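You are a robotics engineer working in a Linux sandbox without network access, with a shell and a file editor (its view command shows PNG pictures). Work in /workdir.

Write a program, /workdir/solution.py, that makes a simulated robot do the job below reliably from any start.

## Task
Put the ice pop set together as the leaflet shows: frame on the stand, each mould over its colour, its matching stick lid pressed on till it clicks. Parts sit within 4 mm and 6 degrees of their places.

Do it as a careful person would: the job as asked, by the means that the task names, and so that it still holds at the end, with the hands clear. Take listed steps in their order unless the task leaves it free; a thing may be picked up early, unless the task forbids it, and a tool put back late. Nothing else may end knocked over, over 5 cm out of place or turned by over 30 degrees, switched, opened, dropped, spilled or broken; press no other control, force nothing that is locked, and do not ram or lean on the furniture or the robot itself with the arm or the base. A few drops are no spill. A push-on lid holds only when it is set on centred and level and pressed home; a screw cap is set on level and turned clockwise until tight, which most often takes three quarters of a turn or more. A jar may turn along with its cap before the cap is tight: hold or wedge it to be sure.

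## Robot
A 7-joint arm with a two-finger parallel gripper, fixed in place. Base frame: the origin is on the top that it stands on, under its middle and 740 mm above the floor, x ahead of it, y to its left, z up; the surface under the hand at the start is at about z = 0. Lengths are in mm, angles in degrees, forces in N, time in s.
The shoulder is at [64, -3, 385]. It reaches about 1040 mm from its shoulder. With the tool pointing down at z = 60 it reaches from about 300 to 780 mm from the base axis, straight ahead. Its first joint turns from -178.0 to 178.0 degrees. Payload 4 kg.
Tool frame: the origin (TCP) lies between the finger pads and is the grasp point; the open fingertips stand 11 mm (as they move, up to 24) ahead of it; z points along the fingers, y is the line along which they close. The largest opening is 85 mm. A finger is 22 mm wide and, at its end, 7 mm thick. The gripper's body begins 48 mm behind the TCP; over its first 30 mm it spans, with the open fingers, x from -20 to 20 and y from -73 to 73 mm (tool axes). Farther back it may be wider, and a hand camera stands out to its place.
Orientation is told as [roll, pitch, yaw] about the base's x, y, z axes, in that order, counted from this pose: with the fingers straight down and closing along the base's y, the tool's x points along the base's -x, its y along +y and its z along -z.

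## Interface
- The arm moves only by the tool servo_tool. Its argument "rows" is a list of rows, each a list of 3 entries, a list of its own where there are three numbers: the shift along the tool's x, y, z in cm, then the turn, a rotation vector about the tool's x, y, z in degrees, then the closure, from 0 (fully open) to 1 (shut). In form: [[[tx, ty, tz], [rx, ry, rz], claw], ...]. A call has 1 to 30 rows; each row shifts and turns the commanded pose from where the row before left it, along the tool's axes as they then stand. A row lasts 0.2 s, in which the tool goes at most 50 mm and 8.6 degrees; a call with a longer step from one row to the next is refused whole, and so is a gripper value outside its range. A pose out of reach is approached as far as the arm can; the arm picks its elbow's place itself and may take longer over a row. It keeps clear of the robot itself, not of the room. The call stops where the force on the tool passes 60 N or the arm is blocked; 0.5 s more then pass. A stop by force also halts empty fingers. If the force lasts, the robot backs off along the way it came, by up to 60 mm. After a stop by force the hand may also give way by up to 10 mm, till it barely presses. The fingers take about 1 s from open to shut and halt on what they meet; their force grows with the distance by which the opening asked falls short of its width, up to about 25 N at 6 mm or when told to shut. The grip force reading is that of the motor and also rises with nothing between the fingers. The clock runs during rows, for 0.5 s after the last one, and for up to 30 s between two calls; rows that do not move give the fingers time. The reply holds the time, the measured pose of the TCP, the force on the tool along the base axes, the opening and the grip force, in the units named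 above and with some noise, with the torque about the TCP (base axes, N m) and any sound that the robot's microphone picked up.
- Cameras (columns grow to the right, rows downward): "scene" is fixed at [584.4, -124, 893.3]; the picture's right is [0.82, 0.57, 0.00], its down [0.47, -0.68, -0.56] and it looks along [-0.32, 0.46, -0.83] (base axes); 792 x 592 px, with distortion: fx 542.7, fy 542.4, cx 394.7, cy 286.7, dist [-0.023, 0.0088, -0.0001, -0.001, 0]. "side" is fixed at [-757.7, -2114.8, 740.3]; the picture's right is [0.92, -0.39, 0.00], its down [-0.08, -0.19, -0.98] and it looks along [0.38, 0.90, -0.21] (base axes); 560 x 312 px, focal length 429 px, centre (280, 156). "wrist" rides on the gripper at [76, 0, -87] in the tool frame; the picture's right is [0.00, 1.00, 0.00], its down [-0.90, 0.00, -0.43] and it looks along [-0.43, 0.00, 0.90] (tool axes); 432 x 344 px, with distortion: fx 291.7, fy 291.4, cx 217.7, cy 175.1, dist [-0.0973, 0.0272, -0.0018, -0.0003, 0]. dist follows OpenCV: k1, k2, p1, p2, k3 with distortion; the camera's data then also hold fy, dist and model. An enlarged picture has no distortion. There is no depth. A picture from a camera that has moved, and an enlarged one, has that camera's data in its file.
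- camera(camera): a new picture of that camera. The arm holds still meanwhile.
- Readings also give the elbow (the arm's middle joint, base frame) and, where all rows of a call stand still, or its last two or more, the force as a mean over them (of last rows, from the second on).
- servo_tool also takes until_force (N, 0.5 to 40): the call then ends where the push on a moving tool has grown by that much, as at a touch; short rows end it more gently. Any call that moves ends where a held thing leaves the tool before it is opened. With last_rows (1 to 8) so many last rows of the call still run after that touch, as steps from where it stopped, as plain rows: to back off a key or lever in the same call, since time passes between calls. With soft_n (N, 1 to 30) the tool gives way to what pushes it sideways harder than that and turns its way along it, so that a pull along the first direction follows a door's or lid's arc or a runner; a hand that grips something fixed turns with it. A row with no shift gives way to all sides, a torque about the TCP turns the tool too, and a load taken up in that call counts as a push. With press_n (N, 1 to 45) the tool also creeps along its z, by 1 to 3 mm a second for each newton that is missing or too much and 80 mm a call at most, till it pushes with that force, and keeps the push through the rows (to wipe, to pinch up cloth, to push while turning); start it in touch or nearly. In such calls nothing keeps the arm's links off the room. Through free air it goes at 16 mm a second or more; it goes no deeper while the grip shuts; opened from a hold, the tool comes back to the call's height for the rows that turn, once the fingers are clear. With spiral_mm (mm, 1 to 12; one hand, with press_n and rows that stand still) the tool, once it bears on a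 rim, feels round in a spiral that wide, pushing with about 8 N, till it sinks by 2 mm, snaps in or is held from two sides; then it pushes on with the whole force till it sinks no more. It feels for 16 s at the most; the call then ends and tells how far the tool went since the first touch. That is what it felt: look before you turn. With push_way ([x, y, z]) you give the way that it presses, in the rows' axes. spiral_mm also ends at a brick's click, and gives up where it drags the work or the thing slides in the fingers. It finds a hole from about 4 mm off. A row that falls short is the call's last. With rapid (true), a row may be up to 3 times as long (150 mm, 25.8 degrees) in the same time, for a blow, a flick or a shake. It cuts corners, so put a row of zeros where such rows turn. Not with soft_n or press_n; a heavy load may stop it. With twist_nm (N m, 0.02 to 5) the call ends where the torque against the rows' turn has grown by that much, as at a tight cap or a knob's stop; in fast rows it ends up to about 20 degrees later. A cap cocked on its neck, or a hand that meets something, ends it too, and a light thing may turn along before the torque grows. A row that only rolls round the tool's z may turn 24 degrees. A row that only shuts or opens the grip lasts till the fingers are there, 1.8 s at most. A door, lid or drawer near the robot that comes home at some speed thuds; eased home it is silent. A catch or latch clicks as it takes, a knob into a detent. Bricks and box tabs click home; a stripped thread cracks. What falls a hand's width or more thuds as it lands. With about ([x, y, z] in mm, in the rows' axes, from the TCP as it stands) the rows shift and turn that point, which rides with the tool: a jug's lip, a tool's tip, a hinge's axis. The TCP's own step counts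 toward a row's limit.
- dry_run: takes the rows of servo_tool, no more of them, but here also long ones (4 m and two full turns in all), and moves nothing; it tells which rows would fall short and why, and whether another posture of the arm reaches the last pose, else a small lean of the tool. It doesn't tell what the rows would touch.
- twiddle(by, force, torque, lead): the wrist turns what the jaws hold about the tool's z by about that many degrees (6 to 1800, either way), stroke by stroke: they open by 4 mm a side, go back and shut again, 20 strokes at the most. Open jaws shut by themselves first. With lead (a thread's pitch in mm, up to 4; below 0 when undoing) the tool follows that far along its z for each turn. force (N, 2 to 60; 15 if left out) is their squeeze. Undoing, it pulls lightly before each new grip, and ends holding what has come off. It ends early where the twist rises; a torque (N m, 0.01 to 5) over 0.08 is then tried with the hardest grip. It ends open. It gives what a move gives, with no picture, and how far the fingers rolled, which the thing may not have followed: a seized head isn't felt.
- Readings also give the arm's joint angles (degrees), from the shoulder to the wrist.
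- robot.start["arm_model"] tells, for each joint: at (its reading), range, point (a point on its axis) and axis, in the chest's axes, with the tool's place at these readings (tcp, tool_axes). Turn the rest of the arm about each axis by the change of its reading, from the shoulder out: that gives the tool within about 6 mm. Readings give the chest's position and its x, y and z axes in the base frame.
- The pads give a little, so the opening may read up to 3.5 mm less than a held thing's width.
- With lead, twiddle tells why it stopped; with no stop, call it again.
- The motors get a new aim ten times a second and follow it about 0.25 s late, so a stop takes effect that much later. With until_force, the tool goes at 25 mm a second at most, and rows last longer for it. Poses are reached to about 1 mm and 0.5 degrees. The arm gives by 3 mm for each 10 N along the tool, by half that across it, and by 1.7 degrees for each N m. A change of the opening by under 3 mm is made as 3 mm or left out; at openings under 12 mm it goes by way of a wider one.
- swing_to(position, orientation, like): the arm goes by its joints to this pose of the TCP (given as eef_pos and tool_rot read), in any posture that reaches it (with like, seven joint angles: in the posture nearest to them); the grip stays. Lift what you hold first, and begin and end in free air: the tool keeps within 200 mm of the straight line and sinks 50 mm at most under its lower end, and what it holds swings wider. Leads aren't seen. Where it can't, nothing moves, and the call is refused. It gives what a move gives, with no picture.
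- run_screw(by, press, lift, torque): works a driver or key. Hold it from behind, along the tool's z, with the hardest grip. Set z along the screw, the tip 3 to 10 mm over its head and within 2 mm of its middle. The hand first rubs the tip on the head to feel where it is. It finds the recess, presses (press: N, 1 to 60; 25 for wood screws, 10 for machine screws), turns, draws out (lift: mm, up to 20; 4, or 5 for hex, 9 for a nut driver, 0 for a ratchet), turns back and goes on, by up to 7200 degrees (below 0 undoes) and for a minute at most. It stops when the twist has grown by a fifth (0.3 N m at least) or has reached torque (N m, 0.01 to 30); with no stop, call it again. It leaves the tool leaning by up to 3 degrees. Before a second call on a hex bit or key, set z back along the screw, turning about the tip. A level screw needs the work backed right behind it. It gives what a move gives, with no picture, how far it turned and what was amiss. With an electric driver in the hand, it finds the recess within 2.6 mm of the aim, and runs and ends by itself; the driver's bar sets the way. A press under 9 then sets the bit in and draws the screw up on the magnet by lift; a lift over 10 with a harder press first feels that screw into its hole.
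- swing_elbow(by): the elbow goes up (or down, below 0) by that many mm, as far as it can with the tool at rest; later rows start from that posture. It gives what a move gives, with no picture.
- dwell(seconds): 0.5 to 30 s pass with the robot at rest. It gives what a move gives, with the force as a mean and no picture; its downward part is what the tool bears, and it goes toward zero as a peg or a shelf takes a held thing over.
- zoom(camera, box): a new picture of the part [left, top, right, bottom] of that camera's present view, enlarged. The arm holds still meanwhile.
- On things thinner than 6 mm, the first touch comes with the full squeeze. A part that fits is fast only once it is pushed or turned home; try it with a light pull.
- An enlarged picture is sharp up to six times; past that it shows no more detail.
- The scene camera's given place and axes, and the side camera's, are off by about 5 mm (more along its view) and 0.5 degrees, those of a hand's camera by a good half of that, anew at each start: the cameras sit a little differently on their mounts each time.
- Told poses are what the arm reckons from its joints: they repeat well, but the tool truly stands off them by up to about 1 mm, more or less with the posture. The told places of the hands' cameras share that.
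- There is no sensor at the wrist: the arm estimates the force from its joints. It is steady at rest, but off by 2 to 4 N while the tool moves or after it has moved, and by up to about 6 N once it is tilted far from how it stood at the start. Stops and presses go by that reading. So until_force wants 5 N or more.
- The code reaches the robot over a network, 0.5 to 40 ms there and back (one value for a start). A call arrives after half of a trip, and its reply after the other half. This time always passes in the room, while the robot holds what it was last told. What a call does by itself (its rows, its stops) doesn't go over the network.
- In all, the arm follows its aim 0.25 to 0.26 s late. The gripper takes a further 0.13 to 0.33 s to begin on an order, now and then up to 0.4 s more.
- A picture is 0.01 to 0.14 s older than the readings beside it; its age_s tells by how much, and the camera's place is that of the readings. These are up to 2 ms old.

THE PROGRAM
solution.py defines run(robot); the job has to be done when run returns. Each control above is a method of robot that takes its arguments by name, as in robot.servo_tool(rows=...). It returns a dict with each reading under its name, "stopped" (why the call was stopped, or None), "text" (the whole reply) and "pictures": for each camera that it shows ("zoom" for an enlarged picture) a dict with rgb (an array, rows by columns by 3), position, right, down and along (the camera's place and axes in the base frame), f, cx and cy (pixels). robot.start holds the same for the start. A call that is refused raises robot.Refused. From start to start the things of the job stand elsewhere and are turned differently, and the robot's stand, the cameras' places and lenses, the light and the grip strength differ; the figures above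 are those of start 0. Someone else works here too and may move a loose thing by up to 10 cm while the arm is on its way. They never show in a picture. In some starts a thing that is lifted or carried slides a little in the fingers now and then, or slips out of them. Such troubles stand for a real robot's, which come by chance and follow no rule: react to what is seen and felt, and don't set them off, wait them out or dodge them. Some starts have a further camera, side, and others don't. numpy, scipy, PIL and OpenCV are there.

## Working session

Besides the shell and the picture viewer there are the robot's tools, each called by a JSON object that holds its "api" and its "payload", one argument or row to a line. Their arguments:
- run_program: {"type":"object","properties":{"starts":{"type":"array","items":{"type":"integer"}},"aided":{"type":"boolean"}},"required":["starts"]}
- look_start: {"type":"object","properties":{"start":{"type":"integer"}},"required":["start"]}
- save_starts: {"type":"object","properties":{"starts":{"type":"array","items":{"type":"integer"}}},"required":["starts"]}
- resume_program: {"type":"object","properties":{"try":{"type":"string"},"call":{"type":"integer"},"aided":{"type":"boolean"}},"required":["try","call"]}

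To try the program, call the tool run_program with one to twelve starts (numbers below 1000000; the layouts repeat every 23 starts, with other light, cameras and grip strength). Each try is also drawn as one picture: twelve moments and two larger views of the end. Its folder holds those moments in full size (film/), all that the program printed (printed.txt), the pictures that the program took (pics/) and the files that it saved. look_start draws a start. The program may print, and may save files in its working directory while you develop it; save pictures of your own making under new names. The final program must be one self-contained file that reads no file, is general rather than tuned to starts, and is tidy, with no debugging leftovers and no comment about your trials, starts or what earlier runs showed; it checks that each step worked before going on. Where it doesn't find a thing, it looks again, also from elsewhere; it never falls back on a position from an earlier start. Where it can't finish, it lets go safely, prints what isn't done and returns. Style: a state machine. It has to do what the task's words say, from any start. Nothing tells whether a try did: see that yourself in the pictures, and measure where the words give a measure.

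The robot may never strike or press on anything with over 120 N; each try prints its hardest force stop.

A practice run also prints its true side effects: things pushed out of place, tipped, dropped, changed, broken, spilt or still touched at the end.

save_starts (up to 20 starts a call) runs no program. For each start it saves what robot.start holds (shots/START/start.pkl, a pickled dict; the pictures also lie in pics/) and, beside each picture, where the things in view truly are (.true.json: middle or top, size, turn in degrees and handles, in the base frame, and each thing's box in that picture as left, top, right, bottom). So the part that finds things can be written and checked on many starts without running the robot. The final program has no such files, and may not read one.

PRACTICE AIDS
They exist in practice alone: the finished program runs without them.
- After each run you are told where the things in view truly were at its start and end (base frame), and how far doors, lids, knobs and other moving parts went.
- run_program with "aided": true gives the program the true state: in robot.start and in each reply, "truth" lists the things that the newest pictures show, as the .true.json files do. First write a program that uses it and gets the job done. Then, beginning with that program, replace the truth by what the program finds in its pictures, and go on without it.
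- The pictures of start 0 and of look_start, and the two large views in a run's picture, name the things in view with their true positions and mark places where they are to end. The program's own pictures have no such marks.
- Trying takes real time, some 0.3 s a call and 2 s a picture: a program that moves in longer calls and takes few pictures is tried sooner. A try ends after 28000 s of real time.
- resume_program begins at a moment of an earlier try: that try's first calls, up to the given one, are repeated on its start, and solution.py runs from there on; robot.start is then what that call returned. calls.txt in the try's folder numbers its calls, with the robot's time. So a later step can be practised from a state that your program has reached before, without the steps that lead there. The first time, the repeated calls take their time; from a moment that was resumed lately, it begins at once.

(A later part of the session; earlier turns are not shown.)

```bash
cd /workdir; mkdir -p dev; cat > dev/mont.py <<'E'
import pickle,json,cv2,numpy as np
def load(i): return pickle.load(open(f'/workdir/shots/{i}/start.pkl','rb'))
for g in range(4):
    ims=[]
    for i in range(g*6,g*6+6):
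        if i>22: ims.append(np.zeros_like(ims[0])); continue
        im=load(i)['pictures']['scene']['rgb'].copy()
        cv2.putText(im,str(i),(10,30),0,1,(255,0,0),2)
        ims.append(cv2.resize(im,(792,592)))
    m=np.vstack([np.hstack(ims[k*2:k*2+2]) for k in range(3)])
    cv2.imwrite(f'/workdir/dev/m{g}.png',m[...,::-1])
for i in range(23):
    s=load(i)
    print('==',i,s['eef_pos'],s['tool_rot'],s['joint angles'],s['chest position'],list(s['pictures']),s['pictures']['scene']['position'],s['pictures']['scene']['rgb'].shape,s['pictures']['wrist']['rgb'].shape,s['pictures']['wrist']['f'])
    for t in json.load(open(f'/workdir/shots/{i}/pics/000_scene.true.json'))['things']:
        if 'lid' in t['name'] and not t['name'].startswith('red'): continue
        print('   ',t['name'],t['centre'],t['size'],t['yaw'],t['tilt'],t['foot_top_z'])
E
python3 dev/mont.py
```

```text
== 0 [283.9, 361.8, 349.0] [0.0, 0.0, 0.1] [54.8, 19.1, -4.4, 94.2, 1.6, 66.7, 120.4] [0.0, -0.1, 384.8] ['scene', 'wrist', 'side'] [ 584.4 -124.   893.3] (592, 792, 3) (344, 432, 3) 291.7
    white frame [455.0, 320.0, 34.0] [236.0, 124.0, 24.0] -90.0 0 [22.0, 46.0]
    red pop mould [327.0, 703.0, 57.0] [44.0, 24.0, 85.0] -78.0 0 [14.0, 99.0]
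    orange pop mould [235.0, 512.0, 57.0] [44.0, 24.0, 85.0] 136.0 0 [14.0, 99.0]
    yellow pop mould [415.0, 614.0, 57.0] [44.0, 24.0, 85.0] 114.0 0 [14.0, 99.0]
    green pop mould [448.0, 789.0, 11.0] [44.0, 24.0, 85.0] -9.0 89 [-1.0, 24.0]
    blue pop mould [481.0, 707.0, 57.0] [44.0, 24.0, 85.0] -123.0 0 [14.0, 99.0]
    purple pop mould [263.0, 709.0, 57.0] [44.0, 24.0, 85.0] -65.0 0 [14.0, 99.0]
    red stick lid [295.0, 0.0, 66.0] [50.0, 30.0, 94.0] -90.0 0 [19.0, 113.0]
    steel stand [275.0, 320.0, 43.0] [240.0, 130.0, 58.0] -90.0 0 [14.0, 72.0]
    grey prep board [350.0, 320.0, 36.0] [820.0, 360.0, 72.0] -90.0 0 [0.0, 72.0]
    leaflet [644.0, 332.0, 133.0] [420.0, 193.0, 265.0] -91.0 0 [0.0, 265.0]
== 1 [460.0, 9.9, 338.7] [0.0, -0.1, 0.0] [-45.8, 36.4, -75.9, 98.6, 36.6, 74.7, 142.0] [0.0, 0.2, 384.9] ['scene', 'wrist', 'side'] [-92.  664.8 912.3] (592, 792, 3) (344, 432, 3) 291.7
    white frame [455.0, 220.0, 34.0] [236.0, 124.0, 24.0] -90.0 0 [22.0, 46.0]
    red pop mould [592.0, 547.0, 11.0] [44.0, 24.0, 85.0] 100.0 89 [-1.0, 24.0]
    orange pop mould [277.0, 380.0, 57.0] [44.0, 24.0, 85.0] 122.0 0 [14.0, 99.0]
    yellow pop mould [521.0, 481.0, 57.0] [44.0, 24.0, 85.0] 66.0 0 [14.0, 99.0]
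    green pop mould [369.0, 611.0, 57.0] [44.0, 24.0, 85.0] -172.0 0 [14.0, 99.0]
    blue pop mould [339.0, 499.0, 57.0] [44.0, 24.0, 85.0] 120.0 0 [14.0, 99.0]
    purple pop mould [256.0, 600.0, 57.0] [44.0, 24.0, 85.0] 110.0 0 [14.0, 99.0]
    red stick lid [295.0, -100.0, 66.0] [50.0, 30.0, 94.0] -90.0 0 [19.0, 113.0]
    grey prep board [350.0, 220.0, 36.0] [820.0, 360.0, 72.0] -90.0 0 [0.0, 72.0]
    leaflet [665.0, 276.0, 133.0] [420.0, 193.0, 265.0] -90.0 0 [0.0, 265.0]
    steel stand [275.0, 220.0, 43.0] [240.0, 130.0, 58.0] -90.0 0 [14.0, 72.0]
== 2 [223.3, 462.8, 266.6] [0.0, 0.0, 0.1] [65.2, 32.5, -8.0, 89.4, 5.0, 58.4, 105.4] [0.2, 0.0, 384.8] ['scene', 'wrist', 'side'] [-155.   820.3  891.6] (592, 792, 3) (344, 432, 3) 291.7
    white frame [405.0, 370.0, 34.0] [236.0, 124.0, 24.0] -90.0 0 [22.0, 46.0]
    red pop mould [469.0, 727.0, 57.0] [44.0, 24.0, 85.0] -34.0 0 [14.0, 99.0]
    orange pop mould [184.0, 673.0, 57.0] [44.0, 24.0, 85.0] 129.0 0 [14.0, 99.0]
    yellow pop mould [435.0, 629.0, 57.0] [44.0, 24.0, 85.0] -4.0 0 [14.0, 99.0]
    green pop mould [357.0, 665.0, 57.0] [44.0, 24.0, 85.0] 91.0 0 [14.0, 99.0]
    blue pop mould [353.0, 741.0, 57.0] [44.0, 24.0, 85.0] -107.0 0 [14.0, 99.0]
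    purple pop mould [168.0, 527.0, 57.0] [44.0, 24.0, 85.0] 72.0 0 [14.0, 99.0]
    red stick lid [245.0, 50.0, 66.0] [50.0, 30.0, 94.0] -90.0 0 [19.0, 113.0]
    steel stand [225.0, 370.0, 43.0] [240.0, 130.0, 58.0] -90.0 0 [14.0, 72.0]
    grey prep board [300.0, 370.0, 36.0] [820.0, 360.0, 72.0] -90.0 0 [0.0, 72.0]
    leaflet [596.0, 462.0, 133.0] [420.0, 193.0, 265.0] -90.0 0 [0.0, 265.0]
== 3 [157.1, 479.5, 332.1] [0.0, 0.0, 0.1] [73.6, 28.2, -7.5, 83.4, 3.9, 68.6, 98.4] [-0.1, -0.1, 384.9] ['scene', 'wrist', 'side'] [ 747.  -698.6  872.2] (592, 792, 3) (344, 432, 3) 291.7
    white frame [455.0, 220.0, 34.0] [236.0, 124.0, 24.0] -90.0 0 [22.0, 46.0]
    red pop mould [370.0, 455.0, 57.0] [44.0, 24.0, 85.0] -90.0 0 [14.0, 99.0]
    orange pop mould [196.0, 472.0, 57.0] [44.0, 24.0, 85.0] -137.0 0 [14.0, 99.0]
    yellow pop mould [526.0, 459.0, 57.0] [44.0, 24.0, 85.0] 162.0 0 [14.0, 99.0]
    green pop mould [438.0, 601.0, 57.0] [44.0, 24.0, 85.0] -74.0 0 [14.0, 99.0]
    blue pop mould [336.0, 617.0, 57.0] [44.0, 24.0, 85.0] 61.0 0 [14.0, 99.0]
    purple pop mould [261.0, 617.0, 57.0] [44.0, 24.0, 85.0] -142.0 0 [14.0, 99.0]
    red stick lid [295.0, -100.0, 66.0] [50.0, 30.0, 94.0] -90.0 0 [19.0, 113.0]
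    steel stand [275.0, 220.0, 43.0] [240.0, 130.0, 58.0] -90.0 0 [14.0, 72.0]
== 4 [540.7, 57.4, 356.8] [0.0, -0.1, 0.1] [-23.5, 35.5, -53.0, 80.7, 28.4, 77.6, 149.8] [-0.0, 0.2, 385.0] ['scene', 'wrist', 'side'] [ 242.5 -362.   720.7] (592, 792, 3) (344, 432, 3) 291.7
    white frame [455.0, 320.0, 34.0] [236.0, 124.0, 24.0] -90.0 0 [22.0, 46.0]
    red pop mould [495.0, 581.0, 57.0] [44.0, 24.0, 85.0] 102.0 0 [14.0, 99.0]
    orange pop mould [252.0, 543.0, 57.0] [44.0, 24.0, 85.0] 88.0 0 [14.0, 99.0]
    yellow pop mould [506.0, 647.0, 57.0] [44.0, 24.0, 85.0] 100.0 0 [14.0, 99.0]
    green pop mould [384.0, 689.0, 57.0] [44.0, 24.0, 85.0] 23.0 0 [14.0, 99.0]
    blue pop mould [466.0, 699.0, 57.0] [44.0, 24.0, 85.0] -174.0 0 [14.0, 99.0]
    purple pop mould [219.0, 599.0, 57.0] [44.0, 24.0, 85.0] 166.0 0 [14.0, 99.0]
    red stick lid [295.0, 0.0, 66.0] [50.0, 30.0, 94.0] -90.0 0 [19.0, 113.0]
    leaflet [654.0, 337.0, 133.0] [420.0, 193.0, 265.0] -91.0 0 [0.0, 265.0]
    grey prep board [350.0, 320.0, 36.0] [820.0, 360.0, 72.0] -90.0 0 [0.0, 72.0]
== 5 [264.5, 483.4, 275.3] [-0.1, 0.0, 0.0] [63.6, 35.9, -5.7, 81.1, 3.7, 63.3, 110.1] [0.0, -0.0, 384.9] ['scene', 'wrist', 'side'] [  63.7 -444.7  698.4] (592, 792, 3) (344, 432, 3) 291.7
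    white frame [455.0, 220.0, 34.0] [236.0, 124.0, 24.0] -90.0 0 [22.0, 46.0]
    red pop mould [306.0, 590.0, 57.0] [44.0, 24.0, 85.0] 127.0 0 [14.0, 99.0]
    orange pop mould [215.0, 435.0, 57.0] [44.0, 24.0, 85.0] -158.0 0 [14.0, 99.0]
    yellow pop mould [445.0, 621.0, 57.0] [44.0, 24.0, 85.0] 80.0 0 [14.0, 99.0]
    green pop mould [518.0, 502.0, 57.0] [44.0, 24.0, 85.0] -166.0 0 [14.0, 99.0]
    blue pop mould [372.0, 591.0, 57.0] [44.0, 24.0, 85.0] -166.0 0 [14.0, 99.0]
    purple pop mould [227.0, 513.0, 57.0] [44.0, 24.0, 85.0] 2.0 0 [14.0, 99.0]
    red stick lid [295.0, -100.0, 66.0] [50.0, 30.0, 94.0] -90.0 0 [19.0, 113.0]
    steel stand [275.0, 220.0, 43.0] [240.0, 130.0, 58.0] -90.0 0 [14.0, 72.0]
    grey prep board [350.0, 220.0, 36.0] [820.0, 360.0, 72.0] -90.0 0 [0.0, 72.0]
== 6 [479.1, -86.1, 324.6] [-0.1, 0.0, 0.0] [24.2, 26.2, 52.2, 98.0, -22.3, 66.8, -145.9] [0.1, -0.1, 384.9] ['scene', 'wrist', 'side'] [  11.3 -488.3 1106.4] (592, 792, 3) (344, 432, 3) 291.7
    white frame [619.0, 46.0, 34.0] [236.0, 124.0, 24.0] -135.0 0 [22.0, 46.0]
    red pop mould [725.0, 272.0, 57.0] [44.0, 24.0, 85.0] -135.0 0 [14.0, 99.0]
    orange pop mould [603.0, 393.0, 57.0] [44.0, 24.0, 85.0] 62.0 0 [14.0, 99.0]
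    yellow pop mould [635.0, 269.0, 57.0] [44.0, 24.0, 85.0] 35.0 0 [14.0, 99.0]
    green pop mould [788.0, 433.0, 57.0] [44.0, 24.0, 85.0] 29.0 0 [14.0, 99.0]
    blue pop mould [964.0, 189.0, 11.0] [44.0, 24.0, 85.0] 58.0 89 [-1.0, 24.0]
    purple pop mould [672.0, 325.0, 57.0] [44.0, 24.0, 85.0] -135.0 0 [14.0, 99.0]
    red stick lid [279.0, -67.0, 66.0] [50.0, 30.0, 94.0] -135.0 0 [19.0, 113.0]
    leaflet [713.0, -146.0, 133.0] [420.0, 193.0, 265.0] -133.0 0 [0.0, 265.0]
    grey prep board [544.0, 120.0, 36.0] [820.0, 360.0, 72.0] -135.0 0 [0.0, 72.0]
    steel stand [491.0, 173.0, 43.0] [240.0, 130.0, 58.0] -135.0 0 [14.0, 72.0]
== 7 [383.1, 207.9, 276.8] [0.1, 0.1, -0.5] [14.1, 21.3, -24.2, 108.7, 10.7, 52.3, 136.1] [-0.0, -0.2, 384.8] ['scene', 'wrist', 'side'] [-146.7  854.2  854.9] (592, 792, 3) (344, 432, 3) 291.7
    white frame [455.0, 370.0, 34.0] [236.0, 124.0, 24.0] -90.0 0 [22.0, 46.0]
    red pop mould [370.0, 605.0, 57.0] [44.0, 24.0, 85.0] -90.0 0 [14.0, 99.0]
    orange pop mould [259.0, 690.0, 57.0] [44.0, 24.0, 85.0] -120.0 0 [14.0, 99.0]
    yellow pop mould [466.0, 760.0, 57.0] [44.0, 24.0, 85.0] 22.0 0 [14.0, 99.0]
    green pop mould [345.0, 774.0, 57.0] [44.0, 24.0, 85.0] 165.0 0 [14.0, 99.0]
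    blue pop mould [502.0, 681.0, 57.0] [44.0, 24.0, 85.0] -146.0 0 [14.0, 99.0]
    purple pop mould [205.0, 539.0, 57.0] [44.0, 24.0, 85.0] 130.0 0 [14.0, 99.0]
    red stick lid [295.0, 50.0, 66.0] [50.0, 30.0, 94.0] -90.0 0 [19.0, 113.0]
    grey prep board [350.0, 370.0, 36.0] [820.0, 360.0, 72.0] -90.0 0 [0.0, 72.0]
    steel stand [275.0, 370.0, 43.0] [240.0, 130.0, 58.0] -90.0 0 [14.0, 72.0]
    leaflet [663.0, 392.0, 133.0] [420.0, 193.0, 265.0] -90.0 0 [0.0, 265.0]
== 8 [214.2, 498.8, 276.4] [-0.1, 0.0, 0.0] [69.5, 35.4, -5.3, 81.7, 3.4, 63.1, 104.6] [0.1, 0.1, 384.8] ['scene', 'wrist', 'side'] [  60.8 -395.1  742.3] (592, 792, 3) (344, 432, 3) 291.7
    white frame [455.0, 220.0, 34.0] [236.0, 124.0, 24.0] -90.0 0 [22.0, 46.0]
    red pop mould [400.0, 691.0, 11.0] [44.0, 24.0, 85.0] 7.0 89 [-1.0, 24.0]
    orange pop mould [207.0, 474.0, 57.0] [44.0, 24.0, 85.0] -93.0 0 [14.0, 99.0]
    yellow pop mould [472.0, 571.0, 57.0] [44.0, 24.0, 85.0] -71.0 0 [14.0, 99.0]
    green pop mould [517.0, 503.0, 57.0] [44.0, 24.0, 85.0] 38.0 0 [14.0, 99.0]
    blue pop mould [326.0, 691.0, 21.0] [44.0, 24.0, 85.0] 98.0 89 [-1.0, 44.0]
    purple pop mould [261.0, 394.0, 57.0] [44.0, 24.0, 85.0] 110.0 0 [14.0, 99.0]
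    red stick lid [295.0, -100.0, 66.0] [50.0, 30.0, 94.0] -90.0 0 [19.0, 113.0]
    steel stand [275.0, 220.0, 43.0] [240.0, 130.0, 58.0] -90.0 0 [14.0, 72.0]
== 9 [539.0, 69.6, 262.2] [0.0, -0.1, 0.0] [-23.0, 43.3, -54.4, 90.2, 37.6, 66.3, 140.4] [0.0, 0.1, 384.7] ['scene', 'wrist', 'side'] [-198.1 -641.  1390.6] (592, 792, 3) (344, 432, 3) 291.7
    white frame [455.0, 320.0, 34.0] [236.0, 124.0, 24.0] -90.0 0 [22.0, 46.0]
    red pop mould [311.0, 706.0, 57.0] [44.0, 24.0, 85.0] 56.0 0 [14.0, 99.0]
    orange pop mould [244.0, 683.0, 57.0] [44.0, 24.0, 85.0] -45.0 0 [14.0, 99.0]
    yellow pop mould [608.0, 542.0, 11.0] [44.0, 24.0, 85.0] 82.0 89 [-1.0, 24.0]
    green pop mould [336.0, 618.0, 57.0] [44.0, 24.0, 85.0] 77.0 0 [14.0, 99.0]
    blue pop mould [422.0, 790.0, 11.0] [44.0, 24.0, 85.0] 174.0 89 [-1.0, 24.0]
    purple pop mould [204.0, 550.0, 57.0] [44.0, 24.0, 85.0] -67.0 0 [14.0, 99.0]
    red stick lid [295.0, 0.0, 66.0] [50.0, 30.0, 94.0] -90.0 0 [19.0, 113.0]
    leaflet [660.0, 261.0, 133.0] [420.0, 193.0, 265.0] -91.0 0 [0.0, 265.0]
    grey prep board [350.0, 320.0, 36.0] [820.0, 360.0, 72.0] -90.0 0 [0.0, 72.0]
    steel stand [275.0, 320.0, 43.0] [240.0, 130.0, 58.0] -90.0 0 [14.0, 72.0]
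== 10 [306.1, 411.5, 305.2] [0.0, 0.0, 0.0] [53.2, 28.6, -8.8, 88.3, 4.7, 63.4, 117.0] [-0.0, 0.0, 384.8] ['scene', 'wrist', 'side'] [ 402.7 -313.8  754.8] (592, 792, 3) (344, 432, 3) 291.7
    white frame [455.0, 320.0, 34.0] [236.0, 124.0, 24.0] -90.0 0 [22.0, 46.0]
    red pop mould [481.0, 580.0, 57.0] [44.0, 24.0, 85.0] -97.0 0 [14.0, 99.0]
    orange pop mould [227.0, 550.0, 57.0] [44.0, 24.0, 85.0] -20.0 0 [14.0, 99.0]
    yellow pop mould [333.0, 636.0, 57.0] [44.0, 24.0, 85.0] 108.0 0 [14.0, 99.0]
    green pop mould [427.0, 790.0, 11.0] [44.0, 24.0, 85.0] -169.0 89 [-1.0, 24.0]
    blue pop mould [591.0, 647.0, 11.0] [44.0, 24.0, 85.0] 82.0 89 [-1.0, 24.0]
    purple pop mould [226.0, 697.0, 57.0] [44.0, 24.0, 85.0] -44.0 0 [14.0, 99.0]
    red stick lid [295.0, 0.0, 66.0] [50.0, 30.0, 94.0] -90.0 0 [19.0, 113.0]
    steel stand [275.0, 320.0, 43.0] [240.0, 130.0, 58.0] -90.0 0 [14.0, 72.0]
    grey prep board [350.0, 320.0, 36.0] [820.0, 360.0, 72.0] -90.0 0 [0.0, 72.0]
    leaflet [660.0, 321.0, 133.0] [420.0, 193.0, 265.0] -90.0 0 [0.0, 265.0]
== 11 [193.8, 430.8, 294.0] [0.0, 0.0, 0.1] [67.7, 25.8, -7.0, 95.2, 3.5, 59.2, 104.3] [-0.0, 0.0, 384.9] ['scene', 'wrist', 'side'] [ 360.8 -314.8  820. ] (592, 792, 3) (344, 432, 3) 291.7
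    white frame [405.0, 270.0, 34.0] [236.0, 124.0, 24.0] -90.0 0 [22.0, 46.0]
    red pop mould [371.0, 673.0, 57.0] [44.0, 24.0, 85.0] -167.0 0 [14.0, 99.0]
    orange pop mould [218.0, 439.0, 57.0] [44.0, 24.0, 85.0] 162.0 0 [14.0, 99.0]
    yellow pop mould [295.0, 545.0, 57.0] [44.0, 24.0, 85.0] -125.0 0 [14.0, 99.0]
    green pop mould [278.0, 677.0, 57.0] [44.0, 24.0, 85.0] 148.0 0 [14.0, 99.0]
    blue pop mould [443.0, 607.0, 57.0] [44.0, 24.0, 85.0] -25.0 0 [14.0, 99.0]
    purple pop mould [162.0, 598.0, 57.0] [44.0, 24.0, 85.0] 89.0 0 [14.0, 99.0]
    red stick lid [245.0, -50.0, 66.0] [50.0, 30.0, 94.0] -90.0 0 [19.0, 113.0]
    steel stand [225.0, 270.0, 43.0] [240.0, 130.0, 58.0] -90.0 0 [14.0, 72.0]
    grey prep board [300.0, 270.0, 36.0] [820.0, 360.0, 72.0] -90.0 0 [0.0, 72.0]
== 12 [216.7, 361.1, 271.5] [0.0, 0.0, 0.0] [60.7, 21.1, -7.4, 107.9, 3.4, 51.2, 110.3] [-0.1, 0.0, 384.7] ['scene', 'wrist', 'side'] [ 342.9 -305.2  830.8] (592, 792, 3) (344, 432, 3) 291.7
    white frame [405.0, 270.0, 34.0] [236.0, 124.0, 24.0] -90.0 0 [22.0, 46.0]
    red pop mould [373.0, 640.0, 57.0] [44.0, 24.0, 85.0] -81.0 0 [14.0, 99.0]
    orange pop mould [194.0, 560.0, 57.0] [44.0, 24.0, 85.0] -88.0 0 [14.0, 99.0]
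    yellow pop mould [439.0, 547.0, 57.0] [44.0, 24.0, 85.0] -40.0 0 [14.0, 99.0]
    green pop mould [290.0, 677.0, 57.0] [44.0, 24.0, 85.0] -151.0 0 [14.0, 99.0]
    blue pop mould [465.0, 632.0, 57.0] [44.0, 24.0, 85.0] 178.0 0 [14.0, 99.0]
    purple pop mould [169.0, 476.0, 57.0] [44.0, 24.0, 85.0] 156.0 0 [14.0, 99.0]
    red stick lid [245.0, -50.0, 66.0] [50.0, 30.0, 94.0] -90.0 0 [19.0, 113.0]
    steel stand [225.0, 270.0, 43.0] [240.0, 130.0, 58.0] -90.0 0 [14.0, 72.0]
    grey prep board [300.0, 270.0, 36.0] [820.0, 360.0, 72.0] -90.0 0 [0.0, 72.0]
    leaflet [605.0, 278.0, 133.0] [420.0, 193.0, 265.0] -93.0 0 [0.0, 265.0]
== 13 [543.2, 11.2, 335.2] [-0.1, 0.1, 0.2] [43.1, 48.0, 83.5, 86.1, -47.6, 87.8, -140.1] [0.1, -0.0, 384.9] ['scene', 'wrist', 'side'] [-171.6 -463.3 1059.2] (592, 792, 3) (344, 432, 3) 291.7
    white frame [455.0, 320.0, 34.0] [236.0, 124.0, 24.0] -90.0 0 [22.0, 46.0]
    red pop mould [369.0, 693.0, 57.0] [44.0, 24.0, 85.0] -172.0 0 [14.0, 99.0]
    orange pop mould [263.0, 700.0, 57.0] [44.0, 24.0, 85.0] -90.0 0 [14.0, 99.0]
    yellow pop mould [451.0, 727.0, 57.0] [44.0, 24.0, 85.0] -178.0 0 [14.0, 99.0]
    green pop mould [336.0, 556.0, 57.0] [44.0, 24.0, 85.0] -113.0 0 [14.0, 99.0]
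    blue pop mould [481.0, 590.0, 57.0] [44.0, 24.0, 85.0] -160.0 0 [14.0, 99.0]
    purple pop mould [211.0, 549.0, 57.0] [44.0, 24.0, 85.0] -23.0 0 [14.0, 99.0]
    red stick lid [295.0, 0.0, 66.0] [50.0, 30.0, 94.0] -90.0 0 [19.0, 113.0]
    leaflet [661.0, 298.0, 133.0] [420.0, 193.0, 265.0] -91.0 0 [0.0, 265.0]
    grey prep board [350.0, 320.0, 36.0] [820.0, 360.0, 72.0] -90.0 0 [0.0, 72.0]
== 14 [299.1, 401.7, 261.7] [0.1, -0.1, 0.0] [52.6, 30.3, -9.7, 94.7, 6.0, 55.4, 115.6] [-0.1, 0.1, 384.9] ['scene', 'wrist', 'side'] [ 786.1 -125.6  737.6] (592, 792, 3) (344, 432, 3) 291.7
    white frame [455.0, 320.0, 34.0] [236.0, 124.0, 24.0] -90.0 0 [22.0, 46.0]
    red pop mould [407.0, 613.0, 57.0] [44.0, 24.0, 85.0] 91.0 0 [14.0, 99.0]
    orange pop mould [232.0, 572.0, 57.0] [44.0, 24.0, 85.0] 11.0 0 [14.0, 99.0]
    yellow pop mould [432.0, 677.0, 57.0] [44.0, 24.0, 85.0] -178.0 0 [14.0, 99.0]
    green pop mould [496.0, 708.0, 57.0] [44.0, 24.0, 85.0] -177.0 0 [14.0, 99.0]
    blue pop mould [328.0, 707.0, 57.0] [44.0, 24.0, 85.0] -87.0 0 [14.0, 99.0]
    purple pop mould [253.0, 482.0, 57.0] [44.0, 24.0, 85.0] 16.0 0 [14.0, 99.0]
    red stick lid [295.0, 0.0, 66.0] [50.0, 30.0, 94.0] -90.0 0 [19.0, 113.0]
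    steel stand [275.0, 320.0, 43.0] [240.0, 130.0, 58.0] -90.0 0 [14.0, 72.0]
    grey prep board [350.0, 320.0, 36.0] [820.0, 360.0, 72.0] -90.0 0 [0.0, 72.0]
    leaflet [650.0, 353.0, 133.0] [420.0, 193.0, 265.0] -90.0 0 [0.0, 265.0]
== 15 [471.9, 275.3, 364.7] [0.0, 0.0, 0.0] [23.8, 28.4, -15.9, 77.9, 7.8, 74.8, 140.0] [0.1, 0.1, 384.8] ['scene', 'wrist', 'side'] [ 333.6 -273.8  770. ] (592, 792, 3) (344, 432, 3) 291.7
    white frame [455.0, 370.0, 34.0] [236.0, 124.0, 24.0] -90.0 0 [22.0, 46.0]
    red pop mould [496.0, 709.0, 57.0] [44.0, 24.0, 85.0] -159.0 0 [14.0, 99.0]
    orange pop mould [222.0, 683.0, 57.0] [44.0, 24.0, 85.0] 8.0 0 [14.0, 99.0]
    yellow pop mould [384.0, 775.0, 57.0] [44.0, 24.0, 85.0] -98.0 0 [14.0, 99.0]
    green pop mould [505.0, 761.0, 57.0] [44.0, 24.0, 85.0] 154.0 0 [14.0, 99.0]
    blue pop mould [331.0, 670.0, 57.0] [44.0, 24.0, 85.0] -130.0 0 [14.0, 99.0]
    purple pop mould [207.0, 543.0, 57.0] [44.0, 24.0, 85.0] 43.0 0 [14.0, 99.0]
    red stick lid [295.0, 50.0, 66.0] [50.0, 30.0, 94.0] -90.0 0 [19.0, 113.0]
    leaflet [653.0, 349.0, 133.0] [420.0, 193.0, 265.0] -93.0 0 [0.0, 265.0]
    grey prep board [350.0, 370.0, 36.0] [820.0, 360.0, 72.0] -90.0 0 [0.0, 72.0]
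    steel stand [275.0, 370.0, 43.0] [240.0, 130.0, 58.0] -90.0 0 [14.0, 72.0]
== 16 [212.4, 454.5, 289.8] [-0.1, -0.1, 0.1] [67.3, 29.5, -6.2, 89.8, 3.6, 61.0, 105.7] [-0.0, 0.1, 384.6] ['scene', 'wrist', 'side'] [  68.8 -386.3  624.1] (592, 792, 3) (344, 432, 3) 291.7
    white frame [455.0, 320.0, 34.0] [236.0, 124.0, 24.0] -90.0 0 [22.0, 46.0]
    red pop mould [511.0, 585.0, 57.0] [44.0, 24.0, 85.0] 92.0 0 [14.0, 99.0]
    orange pop mould [224.0, 539.0, 57.0] [44.0, 24.0, 85.0] 147.0 0 [14.0, 99.0]
    yellow pop mould [445.0, 555.0, 57.0] [44.0, 24.0, 85.0] -90.0 0 [14.0, 99.0]
    green pop mould [502.0, 711.0, 57.0] [44.0, 24.0, 85.0] 133.0 0 [14.0, 99.0]
    blue pop mould [321.0, 673.0, 57.0] [44.0, 24.0, 85.0] 151.0 0 [14.0, 99.0]
    purple pop mould [295.0, 555.0, 57.0] [44.0, 24.0, 85.0] -90.0 0 [14.0, 99.0]
    red stick lid [295.0, 0.0, 66.0] [50.0, 30.0, 94.0] -90.0 0 [19.0, 113.0]
    steel stand [275.0, 320.0, 43.0] [240.0, 130.0, 58.0] -90.0 0 [14.0, 72.0]
    grey prep board [350.0, 320.0, 36.0] [820.0, 360.0, 72.0] -90.0 0 [0.0, 72.0]
== 17 [248.8, 356.3, 362.5] [0.0, 0.0, 0.1] [58.4, 15.6, -4.5, 96.5, 1.3, 67.9, 116.9] [0.1, 0.1, 384.9] ['scene', 'wrist', 'side'] [ 578.8 -158.   933. ] (592, 792, 3) (344, 432, 3) 291.7
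    white frame [455.0, 220.0, 34.0] [236.0, 124.0, 24.0] -90.0 0 [22.0, 46.0]
    red pop mould [406.0, 614.0, 57.0] [44.0, 24.0, 85.0] 30.0 0 [14.0, 99.0]
    orange pop mould [208.0, 446.0, 57.0] [44.0, 24.0, 85.0] 123.0 0 [14.0, 99.0]
    yellow pop mould [497.0, 620.0, 57.0] [44.0, 24.0, 85.0] 128.0 0 [14.0, 99.0]
    green pop mould [307.0, 624.0, 57.0] [44.0, 24.0, 85.0] -92.0 0 [14.0, 99.0]
    blue pop mould [493.0, 473.0, 57.0] [44.0, 24.0, 85.0] -106.0 0 [14.0, 99.0]
    purple pop mould [204.0, 567.0, 57.0] [44.0, 24.0, 85.0] 153.0 0 [14.0, 99.0]
    red stick lid [295.0, -100.0, 66.0] [50.0, 30.0, 94.0] -90.0 0 [19.0, 113.0]
    steel stand [275.0, 220.0, 43.0] [240.0, 130.0, 58.0] -90.0 0 [14.0, 72.0]
    grey prep board [350.0, 220.0, 36.0] [820.0, 360.0, 72.0] -90.0 0 [0.0, 72.0]
== 18 [288.8, 379.3, 337.0] [0.0, 0.0, 0.0] [55.0, 22.0, -5.2, 92.3, 2.2, 65.8, 119.3] [0.1, -0.2, 384.7] ['scene', 'wrist', 'side'] [ 259.1 -738.   880.8] (592, 792, 3) (344, 432, 3) 291.7
    white frame [405.0, 270.0, 34.0] [236.0, 124.0, 24.0] -90.0 0 [22.0, 46.0]
    red pop mould [345.0, 632.0, 57.0] [44.0, 24.0, 85.0] 100.0 0 [14.0, 99.0]
    orange pop mould [234.0, 447.0, 57.0] [44.0, 24.0, 85.0] 132.0 0 [14.0, 99.0]
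    yellow pop mould [395.0, 505.0, 57.0] [44.0, 24.0, 85.0] -90.0 0 [14.0, 99.0]
    green pop mould [533.0, 571.0, 11.0] [44.0, 24.0, 85.0] -79.0 89 [-1.0, 24.0]
    blue pop mould [282.0, 618.0, 57.0] [44.0, 24.0, 85.0] 58.0 0 [14.0, 99.0]
    purple pop mould [189.0, 524.0, 57.0] [44.0, 24.0, 85.0] 150.0 0 [14.0, 99.0]
    red stick lid [245.0, -50.0, 66.0] [50.0, 30.0, 94.0] -90.0 0 [19.0, 113.0]
    steel stand [225.0, 270.0, 43.0] [240.0, 130.0, 58.0] -90.0 0 [14.0, 72.0]
    grey prep board [300.0, 270.0, 36.0] [820.0, 360.0, 72.0] -90.0 0 [0.0, 72.0]
    leaflet [604.0, 304.0, 133.0] [420.0, 193.0, 265.0] -88.0 0 [0.0, 265.0]
== 19 [494.8, 184.0, 349.9] [0.0, 0.0, 0.0] [-3.0, 30.7, -41.7, 84.1, 20.8, 73.1, 139.2] [0.1, 0.1, 384.8] ['scene', 'wrist', 'side'] [ 133.4 -460.8  679.8] (592, 792, 3) (344, 432, 3) 291.7
    white frame [455.0, 220.0, 34.0] [236.0, 124.0, 24.0] -90.0 0 [22.0, 46.0]
    red pop mould [513.0, 496.0, 57.0] [44.0, 24.0, 85.0] 47.0 0 [14.0, 99.0]
    orange pop mould [197.0, 520.0, 57.0] [44.0, 24.0, 85.0] 131.0 0 [14.0, 99.0]
    yellow pop mould [337.0, 687.0, 11.0] [44.0, 24.0, 85.0] 179.0 89 [-1.0, 24.0]
    green pop mould [339.0, 494.0, 57.0] [44.0, 24.0, 85.0] -75.0 0 [14.0, 99.0]
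    blue pop mould [497.0, 616.0, 57.0] [44.0, 24.0, 85.0] 118.0 0 [14.0, 99.0]
    purple pop mould [246.0, 592.0, 57.0] [44.0, 24.0, 85.0] -57.0 0 [14.0, 99.0]
    red stick lid [295.0, -100.0, 66.0] [50.0, 30.0, 94.0] -90.0 0 [19.0, 113.0]
    leaflet [659.0, 246.0, 133.0] [420.0, 193.0, 265.0] -92.0 0 [0.0, 265.0]
    grey prep board [350.0, 220.0, 36.0] [820.0, 360.0, 72.0] -90.0 0 [0.0, 72.0]
    steel stand [275.0, 220.0, 43.0] [240.0, 130.0, 58.0] -90.0 0 [14.0, 72.0]
== 20 [86.2, 537.1, 261.0] [0.1, 0.0, 0.1] [89.5, 37.9, 4.2, 79.9, -3.0, 62.3, 95.3] [0.1, -0.1, 384.8] ['scene', 'wrist', 'side'] [ 485.8 -380.6  664.2] (592, 792, 3) (344, 432, 3) 291.7
    white frame [455.0, 320.0, 34.0] [236.0, 124.0, 24.0] -90.0 0 [22.0, 46.0]
    red pop mould [418.0, 556.0, 57.0] [44.0, 24.0, 85.0] -89.0 0 [14.0, 99.0]
    orange pop mould [236.0, 637.0, 57.0] [44.0, 24.0, 85.0] -158.0 0 [14.0, 99.0]
    yellow pop mould [488.0, 714.0, 57.0] [44.0, 24.0, 85.0] 46.0 0 [14.0, 99.0]
    green pop mould [389.0, 689.0, 57.0] [44.0, 24.0, 85.0] -9.0 0 [14.0, 99.0]
    blue pop mould [519.0, 615.0, 57.0] [44.0, 24.0, 85.0] 43.0 0 [14.0, 99.0]
    purple pop mould [229.0, 693.0, 57.0] [44.0, 24.0, 85.0] 179.0 0 [14.0, 99.0]
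    red stick lid [295.0, 0.0, 66.0] [50.0, 30.0, 94.0] -90.0 0 [19.0, 113.0]
    steel stand [275.0, 320.0, 43.0] [240.0, 130.0, 58.0] -90.0 0 [14.0, 72.0]
== 21 [491.2, 226.6, 288.5] [0.0, 0.0, 0.1] [9.7, 33.4, -28.7, 87.7, 17.2, 63.3, 137.9] [0.0, -0.0, 384.9] ['scene', 'wrist', 'side'] [ 235.7 -410.9  718.2] (592, 792, 3) (344, 432, 3) 291.7
    white frame [455.0, 270.0, 34.0] [236.0, 124.0, 24.0] -90.0 0 [22.0, 46.0]
    red pop mould [445.0, 748.0, 11.0] [44.0, 24.0, 85.0] -168.0 89 [-1.0, 24.0]
    orange pop mould [243.0, 620.0, 57.0] [44.0, 24.0, 85.0] -179.0 0 [14.0, 99.0]
    yellow pop mould [378.0, 547.0, 57.0] [44.0, 24.0, 85.0] 17.0 0 [14.0, 99.0]
    green pop mould [354.0, 679.0, 57.0] [44.0, 24.0, 85.0] -14.0 0 [14.0, 99.0]
    blue pop mould [305.0, 433.0, 57.0] [44.0, 24.0, 85.0] -161.0 0 [14.0, 99.0]
    purple pop mould [249.0, 527.0, 57.0] [44.0, 24.0, 85.0] 170.0 0 [14.0, 99.0]
    red stick lid [295.0, -50.0, 66.0] [50.0, 30.0, 94.0] -90.0 0 [19.0, 113.0]
    leaflet [647.0, 245.0, 133.0] [420.0, 193.0, 265.0] -91.0 0 [0.0, 265.0]
    grey prep board [350.0, 270.0, 36.0] [820.0, 360.0, 72.0] -90.0 0 [0.0, 72.0]
    steel stand [275.0, 270.0, 43.0] [240.0, 130.0, 58.0] -90.0 0 [14.0, 72.0]
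== 22 [379.1, 389.6, 307.7] [0.1, 0.0, 0.0] [43.4, 31.6, -11.5, 82.9, 6.5, 66.0, 124.1] [0.0, -0.3, 384.9] ['scene', 'wrist', 'side'] [ 517.7 -689.1 1387.5] (592, 792, 3) (344, 432, 3) 291.7
    white frame [455.0, 370.0, 34.0] [236.0, 124.0, 24.0] -90.0 0 [22.0, 46.0]
    red pop mould [303.0, 536.0, 57.0] [44.0, 24.0, 85.0] 92.0 0 [14.0, 99.0]
    orange pop mould [209.0, 530.0, 57.0] [44.0, 24.0, 85.0] -160.0 0 [14.0, 99.0]
    yellow pop mould [497.0, 601.0, 57.0] [44.0, 24.0, 85.0] 51.0 0 [14.0, 99.0]
    green pop mould [421.0, 768.0, 57.0] [44.0, 24.0, 85.0] -90.0 0 [14.0, 99.0]
    blue pop mould [495.0, 666.0, 57.0] [44.0, 24.0, 85.0] -162.0 0 [14.0, 99.0]
    purple pop mould [237.0, 598.0, 57.0] [44.0, 24.0, 85.0] -13.0 0 [14.0, 99.0]
    red stick lid [295.0, 50.0, 66.0] [50.0, 30.0, 94.0] -90.0 0 [19.0, 113.0]
    steel stand [275.0, 370.0, 43.0] [240.0, 130.0, 58.0] -90.0 0 [14.0, 72.0]
    grey prep board [350.0, 370.0, 36.0] [820.0, 360.0, 72.0] -90.0 0 [0.0, 72.0]
    leaflet [652.0, 399.0, 133.0] [420.0, 193.0, 265.0] -87.0 0 [0.0, 265.0]
```

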